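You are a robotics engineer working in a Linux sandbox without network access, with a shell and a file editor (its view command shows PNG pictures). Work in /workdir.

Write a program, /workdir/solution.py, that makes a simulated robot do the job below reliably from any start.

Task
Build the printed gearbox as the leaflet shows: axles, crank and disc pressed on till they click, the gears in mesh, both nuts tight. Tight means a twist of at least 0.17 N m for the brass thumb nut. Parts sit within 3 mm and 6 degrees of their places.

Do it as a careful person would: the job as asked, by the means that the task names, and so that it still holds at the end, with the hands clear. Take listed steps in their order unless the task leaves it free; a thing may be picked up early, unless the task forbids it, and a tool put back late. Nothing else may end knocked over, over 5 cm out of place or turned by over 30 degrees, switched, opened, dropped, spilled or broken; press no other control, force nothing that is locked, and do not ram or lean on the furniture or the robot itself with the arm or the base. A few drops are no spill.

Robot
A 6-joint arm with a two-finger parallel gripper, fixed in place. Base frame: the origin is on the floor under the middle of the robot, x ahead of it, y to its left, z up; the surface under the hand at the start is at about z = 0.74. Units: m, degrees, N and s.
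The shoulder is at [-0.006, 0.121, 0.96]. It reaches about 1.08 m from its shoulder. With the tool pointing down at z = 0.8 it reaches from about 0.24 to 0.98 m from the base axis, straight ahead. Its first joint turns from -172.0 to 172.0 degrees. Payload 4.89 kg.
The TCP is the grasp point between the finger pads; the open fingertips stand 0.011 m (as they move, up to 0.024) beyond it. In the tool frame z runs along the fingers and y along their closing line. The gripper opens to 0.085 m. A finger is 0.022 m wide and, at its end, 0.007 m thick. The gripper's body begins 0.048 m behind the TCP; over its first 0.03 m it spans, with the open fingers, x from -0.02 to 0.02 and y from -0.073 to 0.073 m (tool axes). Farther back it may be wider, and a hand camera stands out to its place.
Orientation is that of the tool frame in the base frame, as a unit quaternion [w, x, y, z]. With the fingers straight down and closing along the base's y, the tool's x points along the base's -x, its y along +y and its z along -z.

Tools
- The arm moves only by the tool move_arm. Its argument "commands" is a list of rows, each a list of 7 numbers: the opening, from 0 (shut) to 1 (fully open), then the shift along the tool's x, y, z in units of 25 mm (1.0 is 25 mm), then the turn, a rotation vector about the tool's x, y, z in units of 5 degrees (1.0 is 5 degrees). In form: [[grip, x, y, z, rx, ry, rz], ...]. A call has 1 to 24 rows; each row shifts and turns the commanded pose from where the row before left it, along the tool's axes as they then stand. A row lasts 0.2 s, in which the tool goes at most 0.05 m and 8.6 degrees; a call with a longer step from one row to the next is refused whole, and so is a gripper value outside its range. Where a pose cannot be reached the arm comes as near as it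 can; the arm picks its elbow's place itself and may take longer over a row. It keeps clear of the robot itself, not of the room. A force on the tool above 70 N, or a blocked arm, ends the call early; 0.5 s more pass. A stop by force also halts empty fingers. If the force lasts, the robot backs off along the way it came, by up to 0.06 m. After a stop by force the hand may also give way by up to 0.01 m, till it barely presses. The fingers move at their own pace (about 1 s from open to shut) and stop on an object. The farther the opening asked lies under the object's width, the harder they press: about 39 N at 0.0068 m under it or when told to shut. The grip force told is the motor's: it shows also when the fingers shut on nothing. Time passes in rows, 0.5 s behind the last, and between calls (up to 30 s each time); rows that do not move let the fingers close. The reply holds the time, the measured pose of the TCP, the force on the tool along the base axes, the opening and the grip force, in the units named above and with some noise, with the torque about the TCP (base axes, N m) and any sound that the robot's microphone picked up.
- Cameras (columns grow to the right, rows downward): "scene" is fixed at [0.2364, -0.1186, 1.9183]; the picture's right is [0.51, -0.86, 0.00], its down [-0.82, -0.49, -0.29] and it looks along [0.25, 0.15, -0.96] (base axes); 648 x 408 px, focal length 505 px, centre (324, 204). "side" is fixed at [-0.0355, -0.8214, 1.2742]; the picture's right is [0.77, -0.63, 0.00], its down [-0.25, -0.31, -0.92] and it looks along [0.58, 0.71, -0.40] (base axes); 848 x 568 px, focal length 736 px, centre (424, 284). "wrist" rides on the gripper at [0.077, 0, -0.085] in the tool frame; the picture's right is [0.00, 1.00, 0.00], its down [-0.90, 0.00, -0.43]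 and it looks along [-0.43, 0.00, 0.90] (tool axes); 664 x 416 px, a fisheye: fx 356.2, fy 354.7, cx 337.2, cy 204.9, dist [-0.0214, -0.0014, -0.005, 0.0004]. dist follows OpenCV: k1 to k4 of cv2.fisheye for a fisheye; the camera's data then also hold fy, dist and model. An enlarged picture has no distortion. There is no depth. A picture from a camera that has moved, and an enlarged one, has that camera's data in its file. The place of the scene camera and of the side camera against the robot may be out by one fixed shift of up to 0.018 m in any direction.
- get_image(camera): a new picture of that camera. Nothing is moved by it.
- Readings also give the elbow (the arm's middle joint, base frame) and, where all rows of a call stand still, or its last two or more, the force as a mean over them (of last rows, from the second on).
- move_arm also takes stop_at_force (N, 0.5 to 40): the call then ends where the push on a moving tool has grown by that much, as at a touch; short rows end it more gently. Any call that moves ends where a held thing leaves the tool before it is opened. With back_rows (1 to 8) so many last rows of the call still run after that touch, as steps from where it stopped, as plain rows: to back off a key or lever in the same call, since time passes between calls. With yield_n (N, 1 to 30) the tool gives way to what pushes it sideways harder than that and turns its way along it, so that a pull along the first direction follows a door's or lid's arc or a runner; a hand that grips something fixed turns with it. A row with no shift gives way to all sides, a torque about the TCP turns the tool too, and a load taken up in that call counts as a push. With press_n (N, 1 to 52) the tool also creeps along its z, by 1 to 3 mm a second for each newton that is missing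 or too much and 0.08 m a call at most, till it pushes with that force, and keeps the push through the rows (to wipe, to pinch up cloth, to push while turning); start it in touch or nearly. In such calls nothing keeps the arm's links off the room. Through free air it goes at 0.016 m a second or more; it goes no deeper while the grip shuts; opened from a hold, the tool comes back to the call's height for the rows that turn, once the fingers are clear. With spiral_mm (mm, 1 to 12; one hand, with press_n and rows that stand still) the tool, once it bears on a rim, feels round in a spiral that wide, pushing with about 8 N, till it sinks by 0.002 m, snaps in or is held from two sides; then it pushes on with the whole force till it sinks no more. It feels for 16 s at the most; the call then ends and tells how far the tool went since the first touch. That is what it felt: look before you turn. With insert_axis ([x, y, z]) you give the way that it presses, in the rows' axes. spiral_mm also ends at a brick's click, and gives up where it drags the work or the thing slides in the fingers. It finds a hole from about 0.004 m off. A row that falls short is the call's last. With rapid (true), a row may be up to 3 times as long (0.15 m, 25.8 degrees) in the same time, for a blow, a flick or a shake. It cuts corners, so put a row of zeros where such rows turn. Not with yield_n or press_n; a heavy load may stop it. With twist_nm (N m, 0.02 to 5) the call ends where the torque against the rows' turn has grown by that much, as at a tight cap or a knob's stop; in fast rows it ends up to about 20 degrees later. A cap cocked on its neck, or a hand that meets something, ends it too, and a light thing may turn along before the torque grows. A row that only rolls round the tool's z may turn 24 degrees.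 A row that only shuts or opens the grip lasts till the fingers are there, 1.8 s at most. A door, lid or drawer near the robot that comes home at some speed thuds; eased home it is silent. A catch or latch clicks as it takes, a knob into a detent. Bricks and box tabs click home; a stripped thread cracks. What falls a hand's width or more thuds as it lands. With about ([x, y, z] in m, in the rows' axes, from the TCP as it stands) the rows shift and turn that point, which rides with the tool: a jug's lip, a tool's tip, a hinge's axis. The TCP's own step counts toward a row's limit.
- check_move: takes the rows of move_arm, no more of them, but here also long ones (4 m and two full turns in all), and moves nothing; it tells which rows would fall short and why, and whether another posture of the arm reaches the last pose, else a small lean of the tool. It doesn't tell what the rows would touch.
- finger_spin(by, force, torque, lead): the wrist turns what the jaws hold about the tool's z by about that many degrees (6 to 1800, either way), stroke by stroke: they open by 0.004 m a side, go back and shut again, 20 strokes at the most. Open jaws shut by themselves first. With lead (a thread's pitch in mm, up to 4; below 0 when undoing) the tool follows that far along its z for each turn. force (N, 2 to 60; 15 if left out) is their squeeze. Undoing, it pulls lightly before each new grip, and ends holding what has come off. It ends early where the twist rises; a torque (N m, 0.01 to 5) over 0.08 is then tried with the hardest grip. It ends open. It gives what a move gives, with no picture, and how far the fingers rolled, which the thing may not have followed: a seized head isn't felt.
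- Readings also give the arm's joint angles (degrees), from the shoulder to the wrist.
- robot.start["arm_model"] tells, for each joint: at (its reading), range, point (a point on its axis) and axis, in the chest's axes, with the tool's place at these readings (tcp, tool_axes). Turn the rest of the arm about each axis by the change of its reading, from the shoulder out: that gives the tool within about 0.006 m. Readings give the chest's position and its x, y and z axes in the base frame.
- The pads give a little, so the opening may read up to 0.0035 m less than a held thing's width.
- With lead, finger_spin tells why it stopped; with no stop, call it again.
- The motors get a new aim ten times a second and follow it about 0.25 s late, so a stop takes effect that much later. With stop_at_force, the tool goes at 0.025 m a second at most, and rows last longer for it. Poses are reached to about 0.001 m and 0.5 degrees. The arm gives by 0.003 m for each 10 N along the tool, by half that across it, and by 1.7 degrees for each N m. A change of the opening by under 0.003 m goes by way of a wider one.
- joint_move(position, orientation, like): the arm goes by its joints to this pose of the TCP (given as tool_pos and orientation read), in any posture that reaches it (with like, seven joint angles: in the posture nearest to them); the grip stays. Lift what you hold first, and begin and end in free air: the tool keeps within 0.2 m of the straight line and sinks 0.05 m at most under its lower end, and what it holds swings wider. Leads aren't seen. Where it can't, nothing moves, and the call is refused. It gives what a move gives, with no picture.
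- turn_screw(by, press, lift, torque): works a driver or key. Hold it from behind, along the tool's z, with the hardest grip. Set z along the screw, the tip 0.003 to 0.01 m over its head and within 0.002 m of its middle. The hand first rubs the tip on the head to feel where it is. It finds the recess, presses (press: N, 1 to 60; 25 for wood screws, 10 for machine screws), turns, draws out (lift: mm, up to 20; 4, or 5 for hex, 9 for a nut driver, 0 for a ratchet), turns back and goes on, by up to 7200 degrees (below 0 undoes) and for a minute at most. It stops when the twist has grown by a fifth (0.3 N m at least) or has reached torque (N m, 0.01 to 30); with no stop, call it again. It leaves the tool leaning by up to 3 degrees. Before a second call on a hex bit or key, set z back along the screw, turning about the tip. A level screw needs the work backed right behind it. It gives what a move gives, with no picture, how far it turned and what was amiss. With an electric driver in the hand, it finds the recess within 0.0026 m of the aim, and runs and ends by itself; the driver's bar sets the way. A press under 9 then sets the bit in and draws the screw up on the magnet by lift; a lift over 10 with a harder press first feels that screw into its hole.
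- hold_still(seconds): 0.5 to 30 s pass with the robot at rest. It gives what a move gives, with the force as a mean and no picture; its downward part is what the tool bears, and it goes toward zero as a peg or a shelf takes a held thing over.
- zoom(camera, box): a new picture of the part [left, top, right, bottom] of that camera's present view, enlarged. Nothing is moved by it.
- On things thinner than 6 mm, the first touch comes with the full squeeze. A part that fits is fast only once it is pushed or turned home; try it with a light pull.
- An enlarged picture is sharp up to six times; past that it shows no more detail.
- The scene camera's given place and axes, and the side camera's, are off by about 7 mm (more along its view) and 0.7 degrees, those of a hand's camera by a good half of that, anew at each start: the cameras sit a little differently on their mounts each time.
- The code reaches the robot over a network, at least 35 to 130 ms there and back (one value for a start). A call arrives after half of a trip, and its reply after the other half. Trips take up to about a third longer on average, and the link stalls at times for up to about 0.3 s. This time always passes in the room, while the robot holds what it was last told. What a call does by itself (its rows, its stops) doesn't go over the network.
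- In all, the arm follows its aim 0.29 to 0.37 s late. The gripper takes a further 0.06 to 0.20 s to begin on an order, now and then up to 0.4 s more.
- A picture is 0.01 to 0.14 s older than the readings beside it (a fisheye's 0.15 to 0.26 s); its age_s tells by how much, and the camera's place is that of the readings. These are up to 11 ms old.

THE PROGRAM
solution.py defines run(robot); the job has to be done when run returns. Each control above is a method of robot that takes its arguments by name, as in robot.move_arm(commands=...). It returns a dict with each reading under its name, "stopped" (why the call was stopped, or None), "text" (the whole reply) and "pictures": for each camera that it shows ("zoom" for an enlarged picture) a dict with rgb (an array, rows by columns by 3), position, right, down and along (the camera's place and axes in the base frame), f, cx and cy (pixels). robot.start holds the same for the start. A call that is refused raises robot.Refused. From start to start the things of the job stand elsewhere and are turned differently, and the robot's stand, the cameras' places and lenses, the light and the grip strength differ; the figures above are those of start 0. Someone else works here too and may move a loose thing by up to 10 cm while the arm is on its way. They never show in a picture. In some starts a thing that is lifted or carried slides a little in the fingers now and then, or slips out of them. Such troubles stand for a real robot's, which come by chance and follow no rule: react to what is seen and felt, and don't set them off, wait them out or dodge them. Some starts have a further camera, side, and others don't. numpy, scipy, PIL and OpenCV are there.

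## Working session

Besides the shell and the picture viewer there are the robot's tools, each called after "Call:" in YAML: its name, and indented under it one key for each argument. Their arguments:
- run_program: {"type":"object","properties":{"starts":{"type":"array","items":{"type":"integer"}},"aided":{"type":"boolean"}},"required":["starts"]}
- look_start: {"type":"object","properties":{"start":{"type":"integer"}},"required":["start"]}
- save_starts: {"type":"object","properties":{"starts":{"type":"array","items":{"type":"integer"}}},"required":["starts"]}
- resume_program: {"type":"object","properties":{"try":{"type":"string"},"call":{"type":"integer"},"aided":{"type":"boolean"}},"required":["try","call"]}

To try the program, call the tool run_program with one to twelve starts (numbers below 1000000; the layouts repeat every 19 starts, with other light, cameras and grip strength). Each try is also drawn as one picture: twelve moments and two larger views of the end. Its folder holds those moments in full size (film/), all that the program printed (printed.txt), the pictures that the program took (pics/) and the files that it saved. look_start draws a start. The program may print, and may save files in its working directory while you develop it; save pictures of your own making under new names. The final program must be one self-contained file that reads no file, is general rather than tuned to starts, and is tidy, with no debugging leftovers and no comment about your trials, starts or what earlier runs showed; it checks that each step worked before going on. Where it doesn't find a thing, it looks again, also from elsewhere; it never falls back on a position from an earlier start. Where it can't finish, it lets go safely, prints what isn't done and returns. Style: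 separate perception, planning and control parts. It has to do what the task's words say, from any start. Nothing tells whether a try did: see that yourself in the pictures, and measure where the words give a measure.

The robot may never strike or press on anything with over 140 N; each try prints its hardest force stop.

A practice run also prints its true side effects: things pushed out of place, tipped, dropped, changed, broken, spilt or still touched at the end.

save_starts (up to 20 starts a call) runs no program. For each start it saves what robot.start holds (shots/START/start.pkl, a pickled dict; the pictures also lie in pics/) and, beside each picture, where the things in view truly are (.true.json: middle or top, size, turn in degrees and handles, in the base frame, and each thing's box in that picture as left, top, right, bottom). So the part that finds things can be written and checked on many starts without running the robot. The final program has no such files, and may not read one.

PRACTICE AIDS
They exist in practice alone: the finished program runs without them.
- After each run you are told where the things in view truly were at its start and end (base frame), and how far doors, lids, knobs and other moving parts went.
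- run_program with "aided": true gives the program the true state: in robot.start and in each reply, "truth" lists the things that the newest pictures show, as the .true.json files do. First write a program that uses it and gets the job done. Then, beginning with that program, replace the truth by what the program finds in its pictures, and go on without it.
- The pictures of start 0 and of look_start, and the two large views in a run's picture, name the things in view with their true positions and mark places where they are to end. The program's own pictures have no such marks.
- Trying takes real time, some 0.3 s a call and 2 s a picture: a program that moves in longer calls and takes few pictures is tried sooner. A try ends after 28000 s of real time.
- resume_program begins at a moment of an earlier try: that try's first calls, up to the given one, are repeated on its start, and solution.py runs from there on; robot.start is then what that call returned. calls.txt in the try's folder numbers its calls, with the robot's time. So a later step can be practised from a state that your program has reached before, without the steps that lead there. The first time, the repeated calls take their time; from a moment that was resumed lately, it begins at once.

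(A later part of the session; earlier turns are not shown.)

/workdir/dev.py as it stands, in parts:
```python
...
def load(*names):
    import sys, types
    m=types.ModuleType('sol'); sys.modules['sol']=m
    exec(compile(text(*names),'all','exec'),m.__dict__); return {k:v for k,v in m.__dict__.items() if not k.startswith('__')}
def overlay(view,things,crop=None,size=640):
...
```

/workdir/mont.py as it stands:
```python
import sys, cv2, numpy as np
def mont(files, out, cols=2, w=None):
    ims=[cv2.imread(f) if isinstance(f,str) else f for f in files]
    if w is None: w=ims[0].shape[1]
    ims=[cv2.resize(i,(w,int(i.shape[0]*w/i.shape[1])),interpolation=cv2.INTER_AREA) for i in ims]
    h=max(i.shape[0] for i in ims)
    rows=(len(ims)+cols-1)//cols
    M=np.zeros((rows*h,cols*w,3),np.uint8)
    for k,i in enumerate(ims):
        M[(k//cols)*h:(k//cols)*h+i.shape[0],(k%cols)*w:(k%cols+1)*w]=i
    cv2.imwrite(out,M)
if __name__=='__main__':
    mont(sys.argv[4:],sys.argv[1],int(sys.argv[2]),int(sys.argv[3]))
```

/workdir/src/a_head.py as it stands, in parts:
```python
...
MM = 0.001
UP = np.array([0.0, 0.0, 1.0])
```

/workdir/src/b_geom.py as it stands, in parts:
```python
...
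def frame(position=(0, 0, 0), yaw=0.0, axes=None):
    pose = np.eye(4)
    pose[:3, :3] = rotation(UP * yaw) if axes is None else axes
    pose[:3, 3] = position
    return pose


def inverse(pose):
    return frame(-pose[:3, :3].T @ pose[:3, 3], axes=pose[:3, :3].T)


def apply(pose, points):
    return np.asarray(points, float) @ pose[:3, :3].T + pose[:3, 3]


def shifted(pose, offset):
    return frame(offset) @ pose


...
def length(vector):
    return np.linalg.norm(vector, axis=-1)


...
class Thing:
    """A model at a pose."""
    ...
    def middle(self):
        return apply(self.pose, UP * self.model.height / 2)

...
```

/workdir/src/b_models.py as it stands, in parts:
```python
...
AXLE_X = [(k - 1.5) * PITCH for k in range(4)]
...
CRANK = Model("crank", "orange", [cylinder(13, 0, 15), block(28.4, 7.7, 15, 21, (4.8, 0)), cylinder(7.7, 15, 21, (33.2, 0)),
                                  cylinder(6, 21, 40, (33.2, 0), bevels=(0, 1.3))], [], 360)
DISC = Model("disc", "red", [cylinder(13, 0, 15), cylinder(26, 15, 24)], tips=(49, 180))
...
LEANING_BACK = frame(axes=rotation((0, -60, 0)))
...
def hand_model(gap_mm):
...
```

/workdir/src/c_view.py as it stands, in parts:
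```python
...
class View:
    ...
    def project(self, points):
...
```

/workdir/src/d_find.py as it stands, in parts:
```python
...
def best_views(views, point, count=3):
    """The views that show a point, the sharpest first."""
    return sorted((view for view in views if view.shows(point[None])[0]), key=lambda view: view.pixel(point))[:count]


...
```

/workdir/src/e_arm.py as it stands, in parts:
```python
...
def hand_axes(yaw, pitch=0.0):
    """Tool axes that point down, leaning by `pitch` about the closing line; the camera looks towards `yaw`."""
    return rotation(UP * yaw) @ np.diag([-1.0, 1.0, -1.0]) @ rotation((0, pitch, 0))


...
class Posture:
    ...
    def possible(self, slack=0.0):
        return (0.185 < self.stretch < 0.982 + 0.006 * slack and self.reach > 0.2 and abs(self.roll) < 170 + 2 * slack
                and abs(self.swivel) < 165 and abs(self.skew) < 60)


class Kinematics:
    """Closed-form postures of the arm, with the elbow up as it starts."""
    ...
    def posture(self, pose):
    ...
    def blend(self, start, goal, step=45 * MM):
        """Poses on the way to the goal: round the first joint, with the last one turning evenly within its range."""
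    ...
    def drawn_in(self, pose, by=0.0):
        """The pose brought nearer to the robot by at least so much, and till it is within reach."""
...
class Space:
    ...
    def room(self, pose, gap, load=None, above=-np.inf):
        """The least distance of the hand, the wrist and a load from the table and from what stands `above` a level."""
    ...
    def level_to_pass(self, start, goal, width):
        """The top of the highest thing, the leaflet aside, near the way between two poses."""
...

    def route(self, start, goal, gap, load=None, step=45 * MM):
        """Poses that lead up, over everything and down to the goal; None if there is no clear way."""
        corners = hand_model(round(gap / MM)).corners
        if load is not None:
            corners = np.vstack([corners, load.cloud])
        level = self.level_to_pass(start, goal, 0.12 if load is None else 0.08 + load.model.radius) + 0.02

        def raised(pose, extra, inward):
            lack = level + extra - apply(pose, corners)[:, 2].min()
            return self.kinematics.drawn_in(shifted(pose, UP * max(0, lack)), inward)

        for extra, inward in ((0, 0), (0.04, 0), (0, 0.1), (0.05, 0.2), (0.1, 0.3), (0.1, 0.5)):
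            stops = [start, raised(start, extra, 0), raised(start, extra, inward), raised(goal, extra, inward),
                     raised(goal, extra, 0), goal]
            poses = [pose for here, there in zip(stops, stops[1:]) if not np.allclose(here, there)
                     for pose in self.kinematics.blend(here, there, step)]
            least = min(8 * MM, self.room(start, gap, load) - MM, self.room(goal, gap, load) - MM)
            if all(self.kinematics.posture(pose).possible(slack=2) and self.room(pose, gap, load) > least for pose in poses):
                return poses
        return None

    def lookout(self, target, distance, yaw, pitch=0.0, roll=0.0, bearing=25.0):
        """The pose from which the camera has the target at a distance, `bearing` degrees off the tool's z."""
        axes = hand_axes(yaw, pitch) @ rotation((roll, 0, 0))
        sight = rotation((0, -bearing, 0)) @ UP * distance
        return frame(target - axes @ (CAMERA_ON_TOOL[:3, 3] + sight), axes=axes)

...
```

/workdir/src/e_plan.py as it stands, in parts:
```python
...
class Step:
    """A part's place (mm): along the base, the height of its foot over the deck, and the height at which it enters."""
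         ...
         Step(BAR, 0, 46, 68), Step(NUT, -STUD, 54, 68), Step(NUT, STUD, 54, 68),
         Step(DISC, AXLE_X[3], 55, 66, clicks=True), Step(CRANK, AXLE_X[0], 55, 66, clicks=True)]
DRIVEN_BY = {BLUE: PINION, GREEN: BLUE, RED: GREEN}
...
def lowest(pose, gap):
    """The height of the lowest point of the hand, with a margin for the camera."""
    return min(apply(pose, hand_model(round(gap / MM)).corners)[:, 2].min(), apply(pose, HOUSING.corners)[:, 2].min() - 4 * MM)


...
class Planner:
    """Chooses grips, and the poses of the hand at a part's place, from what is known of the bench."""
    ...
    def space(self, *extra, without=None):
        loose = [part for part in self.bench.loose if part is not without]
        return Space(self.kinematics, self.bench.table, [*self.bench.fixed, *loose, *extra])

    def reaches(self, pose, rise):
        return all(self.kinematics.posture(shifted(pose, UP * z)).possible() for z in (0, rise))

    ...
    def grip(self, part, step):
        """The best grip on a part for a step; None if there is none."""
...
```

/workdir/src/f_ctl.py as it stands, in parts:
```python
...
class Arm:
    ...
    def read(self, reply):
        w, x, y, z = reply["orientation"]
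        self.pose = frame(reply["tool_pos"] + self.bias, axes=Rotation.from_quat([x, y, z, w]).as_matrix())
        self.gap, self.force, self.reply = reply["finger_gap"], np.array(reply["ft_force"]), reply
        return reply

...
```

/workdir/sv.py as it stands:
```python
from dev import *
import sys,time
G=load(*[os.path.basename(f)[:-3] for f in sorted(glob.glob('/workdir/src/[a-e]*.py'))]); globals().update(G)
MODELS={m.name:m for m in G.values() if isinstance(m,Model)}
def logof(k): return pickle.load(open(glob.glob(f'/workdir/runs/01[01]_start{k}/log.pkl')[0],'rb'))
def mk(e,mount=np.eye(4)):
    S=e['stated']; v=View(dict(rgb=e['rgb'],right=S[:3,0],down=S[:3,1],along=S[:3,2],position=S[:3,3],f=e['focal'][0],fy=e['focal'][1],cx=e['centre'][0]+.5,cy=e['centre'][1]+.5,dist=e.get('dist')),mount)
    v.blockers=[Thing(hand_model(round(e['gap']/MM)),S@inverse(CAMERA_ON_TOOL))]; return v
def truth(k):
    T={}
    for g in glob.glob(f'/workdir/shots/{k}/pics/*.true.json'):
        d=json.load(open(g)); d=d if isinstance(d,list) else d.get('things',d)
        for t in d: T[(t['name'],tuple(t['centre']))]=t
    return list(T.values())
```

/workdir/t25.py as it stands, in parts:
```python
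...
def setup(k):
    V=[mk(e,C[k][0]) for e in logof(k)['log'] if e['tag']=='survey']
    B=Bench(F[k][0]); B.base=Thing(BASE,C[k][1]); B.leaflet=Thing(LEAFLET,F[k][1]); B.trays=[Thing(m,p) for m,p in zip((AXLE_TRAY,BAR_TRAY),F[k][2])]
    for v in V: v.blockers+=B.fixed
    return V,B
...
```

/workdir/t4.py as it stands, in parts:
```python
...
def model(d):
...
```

```bash
cd /workdir && ls v; head -c 7000 runs/009_start0/printed.txt | cut -c1-260; grep -l leaf *.py; ls runs/003_start0/pics | tr '\n' ' '
```

```text
a.png
b.png
c.png
o1.txt
o2.txt
parts0.pkl
parts1.pkl
parts10.pkl
parts11.pkl
parts12.pkl
parts13.pkl
parts14.pkl
parts15.pkl
parts16.pkl
parts17.pkl
parts18.pkl
parts2.pkl
parts3.pkl
parts4.pkl
parts5.pkl
parts6.pkl
parts7.pkl
parts8.pkl
parts9.pkl
== axle [0.6648 0.2156 0.7452] 0.0 0.67
7.1 at part err [-1.1  0.4 -0.7] [ 0.01 -0.11 -0.13] F[0.1, -0.1, 0.0] M[0.03, 0.02, 0.0] gap 0.0215 0.0 None []
8.7 gripped err [-1.2  0.4 -0.8] [ 0.01 -0.11 -0.13] F[0.5, 0.4, -0.5] M[0.0, -0.02, 0.0] gap 0.0075 39.3 None []
in hand [-1.6859  0.1542 68.3967] 0.8
10.6 lifted  F[0.2, 0.1, -0.3] M[-0.01, 0.02, -0.01] gap 0.0075 38.9 None []
base moved [ 0.1334 -0.4102  0.    ] -0.06 0.71 held moved [-0.0415 -0.0106 -0.1465] 0.85 free [-1.45 -0.25  2.93] 1.38 0.89
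17.7 near err [ 0.5  0.3 -0.1] [0.   0.   0.23] F[0.1, -0.1, -0.6] M[-0.02, 0.0, 0.04] gap 0.0075 39.4 None []
19.2 on err [ 1.6 -1.4  8. ] [0.   0.   0.23] F[0.3, -0.8, 0.2] M[-0.01, -0.03, -0.03] gap 0.0075 38.6 stopped in row 4: the force on the tool changed by as much as was asked; the com []
25.4 spiral err [-0.1  0.7 -0.1] [-0.11 -0.02  0.21] F[0.1, -0.6, 0.4] M[-0.05, -0.03, 0.02] gap 0.0075 38.2 stopped in row 2: it sank and bears again, or is held from two sides; the comman ['the tool went since the first touch: [-0.0016, 0.0022, -0.0138]', 'h
26.6 down err [-0.   0.5 -0.1] [0.11 0.02 0.21] F[-2.8, 2.6, 7.7] M[0.07, 0.03, 0.01] gap 0.0075 39.1 None []
28.0 press err [-0.   0.5 -0.1] [0.21 0.15 0.23] F[-4.1, 4.0, 14.0] M[0.15, 0.09, -0.01] gap 0.0075 39.3 None []
30.9 opened  F[-0.1, -0.7, -1.1] M[0.0, -0.01, -0.03] gap 0.0185 0.0 None []
== axle [0.665  0.2757 0.7452] 0.0 0.69
41.1 at part err [-0.1  1.4  0.1] [-0.09 -0.24  0.1 ] F[0.1, 0.7, -0.3] M[-0.01, 0.01, -0.03] gap 0.0217 0.0 None []
42.9 gripped err [-0.1  1.   0.1] [-0.21 -0.25  0.1 ] F[-0.1, -1.7, 0.7] M[-0.13, -0.02, 0.02] gap 0.0075 38.7 None []
in hand [-0.491   0.3736 69.4696] 0.65
44.8 lifted  F[0.4, 0.3, -0.2] M[0.04, -0.01, -0.02] gap 0.0075 38.8 None []
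base moved [-0.5606  1.1992  0.    ] -0.21 0.78 held moved [ 0.1798 -0.0801 -0.0728] 0.82 free [-0.01 -0.45  0.35] 0.38 0.84
51.4 near err [ 0.5  0.2 -0.3] [ 0.16  0.38 -0.15] F[0.1, -0.1, -0.8] M[0.01, 0.03, 0.01] gap 0.0075 38.9 None []
53.6 on err [-0.2 -0.2 -0.8] [ 0.06 -0.34 -0.29] F[-0.4, 0.2, -0.1] M[0.0, 0.03, -0.02] gap 0.0075 39.0 None []
55.0 down err [-0.3  0.8 -0.1] [-0.09 -0.13 -0.27] F[-0.3, 1.6, 5.8] M[0.05, -0.11, 0.0] gap 0.0075 39.3 None ['heard: snap']
56.3 press err [-0.2  0.8 -0.1] [-0.11 -0.02 -0.15] F[-3.0, 0.2, 15.2] M[0.09, 0.03, -0.02] gap 0.0075 38.9 None []
59.3 opened  F[1.0, -0.5, -0.2] M[-0.02, -0.01, 0.06] gap 0.0185 0.0 None []
== long spacer [0.702  0.105  0.7392] 0.0 0.88
68.2 at part err [-1.  -0.9 -0.7] [0.  0.  0.1] F[-0.4, 0.4, -0.1] M[-0.02, -0.01, 0.0] gap 0.0321 0.1 None []
69.8 gripped err [-1.  -0.9 -0.6] [0.  0.  0.1] F[-0.7, 0.0, 0.7] M[0.0, 0.01, -0.02] gap 0.0173 38.9 None []
in hand [-1.1561 -0.0546 36.3066] 0.79
71.7 lifted  F[0.3, 0.1, -0.2] M[-0.03, 0.0, 0.0] gap 0.0173 39.0 None []
base moved [-0.4631  0.3863  0.    ] 0.2 0.9 held moved [-0.2115 -0.1489  0.3199] 0.76 free [ 0.02 -0.03 -0.01] 0.89 0.7
77.7 near err [ 0.1 -0.6  0.8] [0.11 0.02 0.23] F[0.2, -0.4, -0.2] M[0.0, -0.01, -0.01] gap 0.0173 39.2 None []
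79.4 on err [ 1.2 -0.3  5.8] [0.21 0.15 0.23] F[-1.5, 0.1, -0.2] M[0.0, 0.05, 0.0] gap 0.0173 38.5 stopped in row 5: the force on the tool changed by as much as was asked; the com []
97.0 spiral err [-0.2 -0.8 -0.3] [ 0.1  -0.56  0.23] F[-0.1, -0.6, 1.8] M[0.0, 0.02, 0.0] gap 0.0173 38.7 stopped in row 2: it sank and bears again, or is held from two sides; the comman ['the tool went since the first touch: [-0.0013, -0.0005, 0.0]']
98.1 down err [-0.4 -0.3 -0.2] [-0.18 -0.27  0.23] F[1.5, -1.5, 3.0] M[0.03, -0.06, -0.03] gap 0.0173 38.8 None []
99.7 opened  F[0.6, 0.2, 0.1] M[-0.05, 0.01, 0.01] gap 0.0285 0.0 None []
placed at [57.2695 -0.0435 22.1758] 0.9
== pinion [0.688  0.0141 0.7392] 27.8 0.87
110.9 at part err [ 0.3 -1.4  1.1] [-0.13  0.22 -0.13] F[0.4, 0.1, 0.8] M[-0.04, -0.04, 0.0] gap 0.0312 0.2 None []
112.5 gripped err [ 0.2 -1.4  1.2] [ 0.13 -0.22 -0.13] F[-0.2, 0.8, 0.0] M[-0.01, 0.02, -0.01] gap 0.0174 38.7 None []
in hand [-0.164   0.1398 70.995 ] 0.87
114.4 lifted  F[-0.4, 0.0, 0.1] M[0.02, 0.0, 0.01] gap 0.0174 38.4 None []
base moved [-0.3371 -1.3948  0.    ] -0.02 0.88 held moved [ 0.4138 -0.1631  0.0695] 0.77 free [ 0.11 -0.11 -0.68] 0.0 0.86
120.9 near err [ 0.1 -0.6  0.5] [0.09 0.13 0.25] F[-0.2, 0.5, -1.1] M[0.01, 0.02, -0.01] gap 0.0174 38.6 None []
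123.1 on err [ 0.1 -0.2 -0.5] [-0.23 -0.04 -0.22] F[-0.7, 0.8, 0.1] M[0.08, 0.05, 0.06] gap 0.0174 39.1 None []
126.1 down err [ 0.3 -0.3 -0.2] [-0.34 -0.06 -0.22] F[-2.1, 0.9, 1.2] M[0.07, -0.02, 0.01] gap 0.0174 38.8 stopped in row 11: the force on the tool changed by as much as was asked; the co []
127.7 opened  F[-0.4, 0.2, -0.9] M[0.0, -0.01, -0.01] gap 0.0273 0.0 None []
placed at [-58.4507  -0.5781  20.9866] 0.81
== output gear [ 0.5859 -0.2691  0.7452] 11.2 0.95
138.7 at part err [ 0.3 -0.7  1.4] [-0.23 -0.02 -0.02] F[0.6, 0.2, -0.3] M[0.01, -0.02, 0.0] gap 0.0324 0.1 None []
140.5 gripped err [ 0.4 -0.8  1.5] [ 0.09  0.24 -0.13] F[0.0, -0.9, 0.2] M[0.01, -0.01, 0.02] gap 0.0177 38.5 None []
in hand [ 0.1258 -0.1207 45.6818] 0.93
142.4 lifted  F[-0.5, 0.0, -0.1] M[0.01, 0.0, 0.01] gap 0.0177 38.9 None []
base moved [-0.4023  0.6608  0.    ] -0.04 0.74 held moved [-0.0768  0.0792 -0.0049] 0.83 free [-0.32  0.06  0.37] 0.0 0.87
148.6 near err [-0.4  0.   0.7] [ 0.09  0.13 -0.18] F[-0.1, 0.2, 0.3] M[0.0, -0.02, -0.04] gap 0.0177 38.9 None []
150.8 on err [0.6 0.4 1.8] [ 0.09  0.13 -0.18] F[0.1, -0.5, -0.6] M[-0.03, 0.01, 0.02] gap 0.0177 38.6 None []
152.8 down err [ 0.7 -0.3 -0.2] [ 0.09  0.13 -0.18] F[-0.6, 0.2, 0.7] M[0.01, 0.03, 0.02] gap 0.0177 38.3 stopped in row 6: the force on the tool changed by as much as was asked; the com []
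154.2 opened  F[0.2, 0.7, 0.5] M[-0.01, -0.01, -0.02] gap 0.0277 0.0 None []
placed at [58.359  -0.2907 49.0745] 0.97
== pillar [0.6535 0.4875 0.7392] 0.0 0.87
165.7 at part err [ 0.1 -0.6  0.5] [ 0.2   0.36 -0.24] F[-0.3, -0.8, -0.3] M[-0.04, -0.02, 0.01] gap 0.032 0.0 None []
167.5 gripped err [-0.  -0.5  0.6] [-0.24  0.09 -0.24] F[-0.9, 0.4, -0.1] M[0.01, -0.01, 0.01] gap 0.0179 39.0 None []
in hand [-0.4642  0.1117 59.4879] 0.83
169.4 lifted  F[0.4, 0.4, -0.4] M[0.0, -0.03, 0.05] gap 0.0179 38.8 None []
base moved [ 0.6221 -0.7137  0.    ] 0.04 0.85 held moved [ 0.0475 -0.2025 -0.0276] 0.7 free [-0.43 -0.29  1.24] 1.54 0.79
177.2 near err [ 1.  -0.4  0.1] [ 0.17 -0.32 -0.  ] F[-0.3, -0.6, 0.4] M[-0.02, 0.02, 0.01] gap 0.0179 38.7 None []
179.4 on err [ 0.3 -0.8  0.8] [ 0.17 -0.32 -0.  ] F[0.6, 0.1, -0.6] M[0.01, 0.0, 0.03] gap 0.0179 38.1 None []
183.0 down err [ 0.2 -0.2 -0.1] [-0.02  0.11 -0.  ] F[-0.9, 1.0, 3.4] M[0.02, -0.02, -0.02] gap 0.0179 38.6 None []
184.4 opened  F[-0.2, -0.9, 0.4] M[0.0, -0.01, 0.03] gap 0.0278 0.1 None []
placed at [-104.2416   -0.105    21.2455] 0.81
== pillar [0.5699 0.5254 0.7392] 0.0 0.86
197.1 at part err [-0.2  0.9 -0.6] [-0.34 -0.03  0.1 ] F[-0.2, 0.2, 0.7] M[-0.01, -0.04, 0.02] gap 0.0324 0.1 None []
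198.9 gripped err [-0.2  0.
solution.py
t10.py
t16.py
t22.py
t25.py
x5run.py
000_scene.json 000_scene.png 000_side.json 000_side.png 000_wrist.json 000_wrist.png 002_wrist.json 002_wrist.png 003_zoom.json 003_zoom.png 007_wrist.json 007_wrist.png 008_zoom.json 008_zoom.png 011_wrist.json 011_wrist.png 012_zoom.json 012_zoom.png 016_wrist.json 016_wrist.png 017_zoom.json 017_zoom.png 020_wrist.json 020_wrist.png 021_zoom.json 021_zoom.png 025_wrist.json 025_wrist.png 026_zoom.json 026_zoom.png 029_wrist.json 029_wrist.png 030_zoom.json 030_zoom.png 034_wrist.json 034_wrist.png 035_zoom.json 035_zoom.png 
```

```bash
cd /workdir && python mont.py v/a.png 4 390 runs/003_start0/pics/*zoom.png runs/002_start0/pics/00[1-3]_zoom.png
```

```text
(no output)
```

View /workdir/v/a.png

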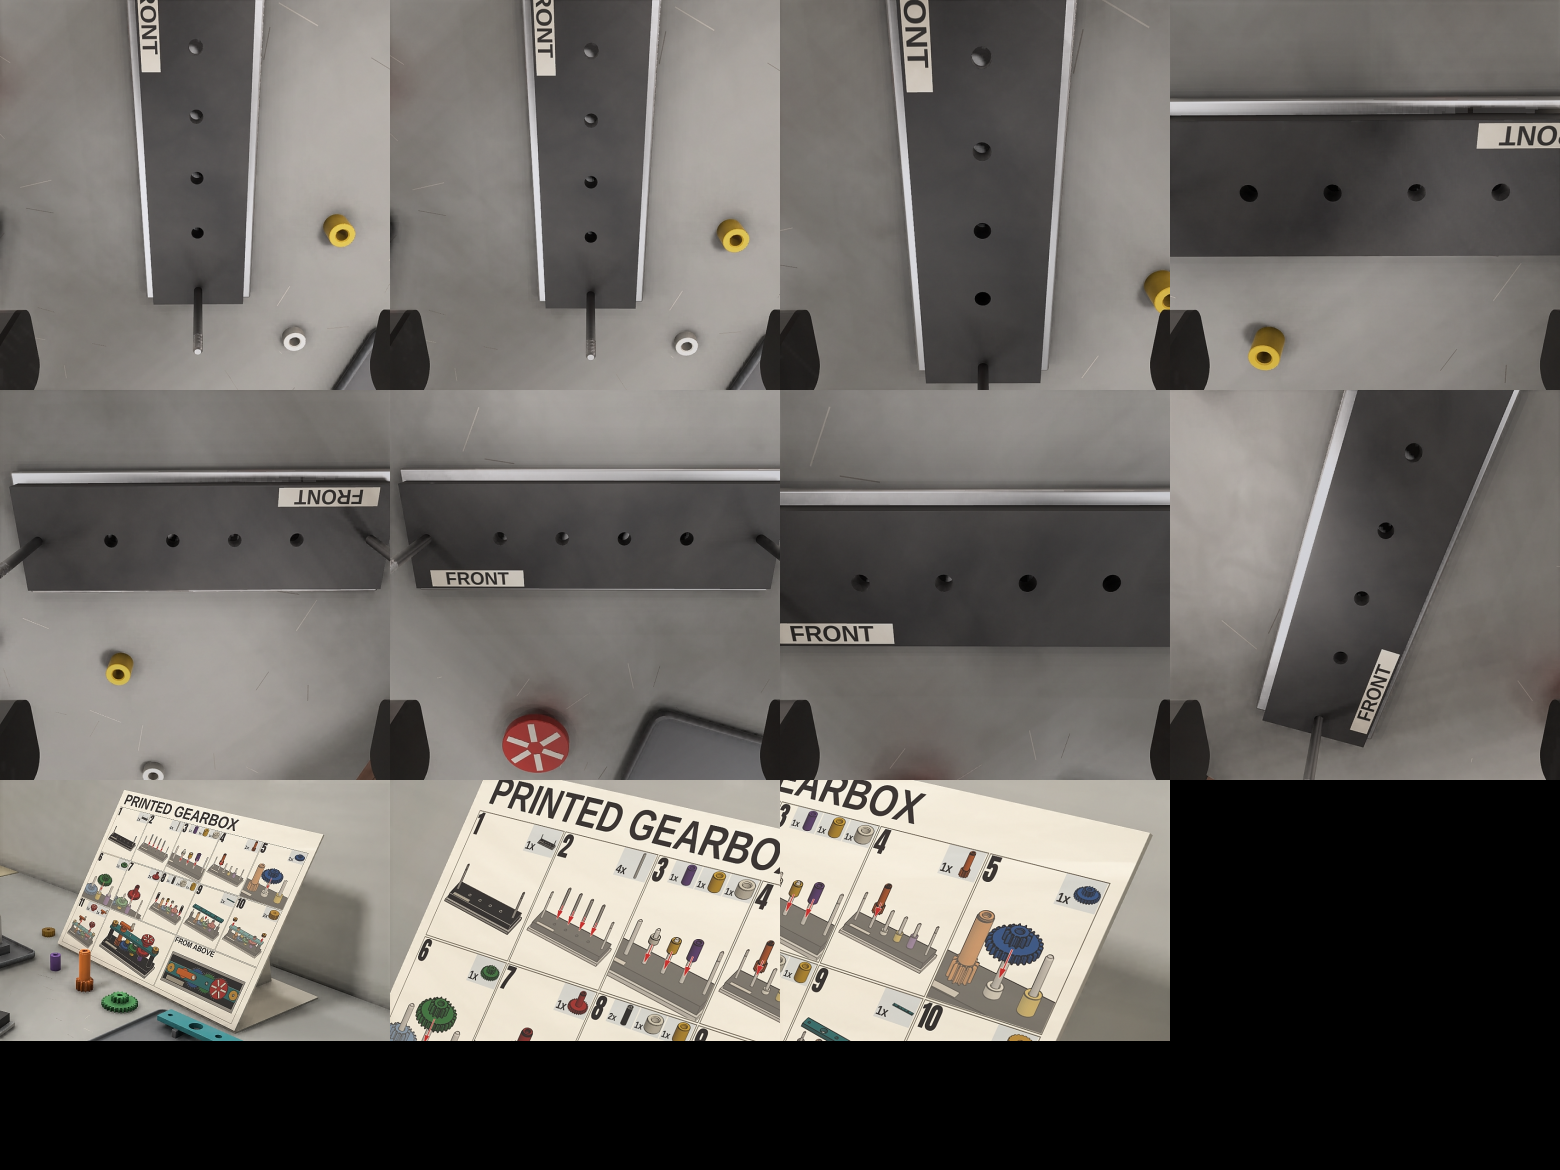

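```bash
cd /workdir && python - <<'EOF'
import re
p='src/e_arm.py'; s=open(p).read()
a=s.index('    def route(self'); b=s.index('    def lookout(')
s=s[:a]+'''    def route(self, start, goal, gap, load=None):
        """Poses that lead to the goal, if possible up, over everything and down; None if there is no clear way."""
        corners = hand_model(round(gap / MM)).corners
        if load is not None:
            corners = np.vstack([corners, load.cloud])
        level = self.level_to_pass(start, goal, 0.12 if load is None else 0.08 + load.model.radius) + 0.02
        least = min(8 * MM, self.room(start, gap, load) - MM, self.room(goal, gap, load) - MM)

        def raised(pose, extra, inward):
            lack = level + extra - apply(pose, corners)[:, 2].min()
            return self.kinematics.drawn_in(shifted(pose, UP * max(0, lack)), inward)

        def legs(stops, step):
            return [self.kinematics.blend(here, there, step) for here, there in zip(stops, stops[1:]) if not np.allclose(here, there)]

        detours = ((0, 0), (0.04, 0), (0, 0.1), (0.05, 0.2), (0.1, 0.3), (0.1, 0.5))
        for upright, (extra, inward) in product(((1, 1), (1, 0), (0, 1), (0, 0)), (*detours, (-1, 0), (-1, 0.1))):
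            stops = [start, raised(start, extra * upright[0] - 1 + upright[0], 0), raised(start, extra, inward),
                     raised(goal, extra, inward), raised(goal, extra * upright[1] - 1 + upright[1], 0), goal]
            if all(self.kinematics.posture(pose).possible(slack=2) and self.room(pose, gap, load) > least
                   for leg in legs(stops, 15 * MM) for pose in leg):
                return [pose for leg in legs(stops, 45 * MM) for pose in (*leg, leg[-1])]
        return None

'''+s[b:]
s=s.replace('''            stops = [start, raised(start, extra * upright[0] - 1 + upright[0], 0), raised(start, extra, inward),
                     raised(goal, extra, inward), raised(goal, extra * upright[1] - 1 + upright[1], 0), goal]
''','''            stops = [start, raised(start, extra, 0) if rises else start, raised(start, extra, inward),
                     raised(goal, extra, inward), raised(goal, extra, 0) if sinks else goal, goal]
''').replace('''        detours = ((0, 0), (0.04, 0), (0, 0.1), (0.05, 0.2), (0.1, 0.3), (0.1, 0.5))
        for upright, (extra, inward) in product(((1, 1), (1, 0), (0, 1), (0, 0)), (*detours, (-1, 0), (-1, 0.1))):
''','''        detours = ((0, 0), (0.04, 0), (0, 0.1), (0.05, 0.2), (0.1, 0.3), (0.1, 0.5), (-0.1, 0.1))
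        for rises, sinks, (extra, inward) in product((True, False), (True, False), detours):
''')
open(p,'w').write(s)
p='src/e_plan.py'; s=open(p).read()
s=s.replace('Step(DISC, AXLE_X[3], 55, 66, clicks=True), Step(CRANK, AXLE_X[0], 55, 66, clicks=True)]','Step(CRANK, AXLE_X[0], 55, 66, clicks=True), Step(DISC, AXLE_X[3], 55, 66, clicks=True)]')
open(p,'w').write(s)
EOF
(OMP_NUM_THREADS=1 python t30.py 5 7 > v/o1.txt & OMP_NUM_THREADS=1 python t30.py 16 8 > v/o2.txt; wait; cat v/o1.txt v/o2.txt)
```

```text
5 57s axle [p0 x-4 dz-0 r22 s14]; axle [p8 x8 dz-1 r30 s14]; short d0.25 NOGRIP 12s; short d0.25 NOGRIP 18s; bridge [p0 x0 dz2 r9 s14]; thumb [p24 x4 dz2 r20 s14] park-24,0.0 15s
    [ 0.8637 -0.1507  0.8519] -70 0 0.0266 0.88 50
    [ 0.8609 -0.1428  0.7889] -49 0 0.0114 0.864 29
    [ 0.8609 -0.1428  0.8029] -49 0 0.0097 0.866 29
    [0.5655 0.1166 0.8749] 82 0 0.0141 0.527 -84
7 27s blue NOROUTE NOROUTE 7s; bridge [p0 x0 dz2 r9 s14]
    [0.8819 0.3154 0.847 ] 61 0 0.0239 0.956 -48
    [0.8778 0.3081 0.7799] 15 0 0.0103 0.938 -3
16 20s medium [p0 x-4 dz-0 r6 s14]; short NOROUTE; bridge [p0 x0 dz2 r9 s14]
8 42s output [p8 x4 dz-0 r29 s14] park-8,0.0 17s; pillar [p0 x-4 dz0 r30 s14]; short [p0 x0 dz4 r2 s14] 12s; bridge [p0 x0 dz2 r9 s14]
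```

```bash
cd /workdir && cat > t31.py <<'EOF'
from t25 import *
for k,xy in ((7,(.861,-.143)),(16,(.877,.309)),(5,(.967,-.393)),(5,(.823,-.349))):
    V,B=setup(k); B.loose=[Thing(MODELS[n],p,m) for n,p,m in pickle.load(open(f'v/parts{k}.pkl','rb')) if m>.45]
    part=min(B.loose,key=lambda p:length(p.middle[:2]-xy))
    print(k,part.model.name,part.position,'in leaflet foot frame',apply(inverse(B.leaflet.pose@inverse(LEANING_BACK)),part.position),'tray',apply(inverse(B.trays[0].pose),part.position),[(p.model.name,(p.position-part.position)[:2].round(3)) for p in B.loose if p is not part and length(p.position-part.position)<.1])
    v=best_views(V,part.middle)[0]; im=overlay(v,[part]); c=v.project(part.middle).astype(int)
    im=cv2.copyMakeBorder(im,150,150,150,150,0)[c[1]:c[1]+300,c[0]:c[0]+300]; cv2.imwrite(f'v/q{k}_{xy[0]}.png',im)
mont(sorted(glob.glob('v/q*.png')),'v/a.png',4,390)
EOF
python t31.py; ls v/q*
```

```text
7 blue gear [ 0.8609 -0.1428  0.7394] in leaflet foot frame [ 0.0739 -0.272   0.    ] tray [ 0.2597 -0.5498  0.    ] []
16 short spacer [0.8778 0.3081 0.739 ] in leaflet foot frame [0.0916 0.286  0.    ] tray [ 0.2695 -0.0027  0.    ] []
5 short spacer [ 0.9673 -0.3926  0.7389] in leaflet foot frame [0.0541 0.2304 0.    ] tray [ 0.2139 -0.0507  0.    ] [('thumb nut', array([0.019, 0.07 ]))]
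5 short spacer [ 0.8239 -0.3487  0.7449] in leaflet foot frame [-0.0739  0.1524  0.006 ] tray [ 0.0816 -0.1212  0.006 ] [('long spacer', array([-0.038, -0.05 ])), ('axle', array([0.055, 0.073])), ('axle', array([0.012, 0.031]))]
v/q16_0.877.png
v/q5_0.823.png
v/q5_0.967.png
v/q7_0.861.png
```

View /workdir/v/a.png

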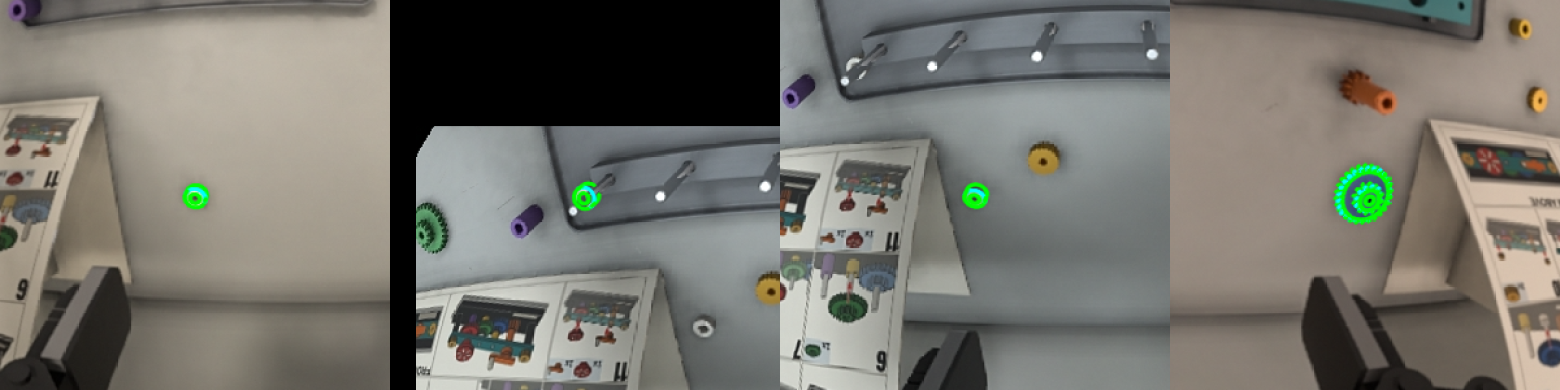

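```bash
cd /workdir && cat > t32.py <<'EOF'
from t25 import *
def setupk(k,xy):
    V,B=setup(k); B.loose=[Thing(MODELS[n],p,m) for n,p,m in pickle.load(open(f'v/parts{k}.pkl','rb')) if m>.45]
    K=Kinematics(pickle.load(open(f'shots/{k}/start.pkl','rb')))
    return B,K,Planner(K,B),min(B.loose,key=lambda p:length(p.middle[:2]-xy))
if __name__=='__main__':
  for k,xy,st in ((7,(.861,-.143),8),(16,(.877,.309),4)):
    B,K,P,part=setupk(k,xy); g=P.grip(part,STEPS[st]); sp=P.space()
    for dz in (0,.02,.04,.06,.08,.1,.15):
        p=shifted(g.pose,UP*dz); po=K.posture(p); print(k,dz,round(sp.room(p,g.opening),4),round(po.stretch,3),(length(sp.points[:,None]-po.wrist).min(0)-.07).round(3))
  B,K,P,part=setupk(5,(.967,-.393)); sp=P.space(without=part)
  for pitch in (-60,-50,-40,-32,-24,24,32,40,50,60):
    row=[]
    for yaw in range(-180,180,15):
        ax=hand_axes(yaw,pitch); p=frame(part.middle-ax[:,2]*.018,axes=ax); p=shifted(p,UP*max(0,B.table+.0012-lowest(p,.018)))
        if P.reaches(p,.029): row.append(f'{yaw}:{sp.room(p,.025,above=B.table+MM)*1000:.0f}')
    print(pitch,*row)
EOF
python t32.py
```

```text
Traceback (most recent call last):
  File "/workdir/t32.py", line 8, in <module>
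    B,K,P,part=setupk(k,xy); g=P.grip(part,STEPS[st]); sp=P.space()
                               ~~~~~~^^^^^^^^^^^^^^^^
  File "all", line 1146, in grip
  File "all", line 1080, in seating
  File "all", line 1070, in seated
  File "all", line 1064, in wanted_yaw
StopIteration
```

```bash
cd /workdir && sed -i 's/g=P.grip(part,STEPS\[st\])/B.fitted=[Thing(s.model,frame(s.place)) for s in STEPS[:st]]; g=P.grip(part,STEPS[st])/' t32.py && python t32.py
```

```text
7 0 0.0023 0.862 [0.024 0.088 0.149]
7 0.02 0.0131 0.865 [0.032 0.098 0.168]
7 0.04 0.0064 0.868 [0.041 0.108 0.187]
7 0.06 0.0027 0.871 [0.052 0.118 0.196]
7 0.08 0.0027 0.876 [0.065 0.127 0.204]
7 0.1 0.0027 0.88 [0.08  0.138 0.212]
7 0.15 0.0155 0.896 [0.12  0.169 0.236]
16 0 0.0023 0.937 [0.021 0.079 0.047]
16 0.02 0.0085 0.938 [0.027 0.088 0.057]
16 0.04 0.008 0.941 [0.035 0.098 0.067]
16 0.06 0.008 0.944 [0.045 0.107 0.077]
16 0.08 0.008 0.948 [0.057 0.117 0.088]
16 0.1 0.0089 0.952 [0.072 0.127 0.099]
16 0.15 0.0163 0.965 [0.112 0.158 0.134]
-60 -75:-10 -60:-15 -45:-15 -30:-30 -15:-8 0:-15 15:-19 30:-19
-50 -75:-10 -60:-14 -45:-13 -30:-20 -15:-14 0:-19 15:-18 30:-19
-40 -75:-6 -60:-9 -45:-7 -30:-18 -15:-18 0:-17 15:-17 30:-20
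-32 -60:-9 -45:-7 -30:-12 -15:-20 0:-20 15:-17
-24 -45:-7 -30:-16 -15:-18 0:-19
24 -180:-19 135:-7 165:-18
32 -180:-20 -165:-17 120:-7 135:-7 165:-20
40 -180:-17 -165:-17 -150:-19 105:-3 120:-7 135:-7 165:-18
50 -180:-18 -165:-17 -150:-21 105:-3 120:-14 135:-12 165:-17
60 -180:-19 -165:-15 -150:-28 105:-18 120:-19 165:-18
```

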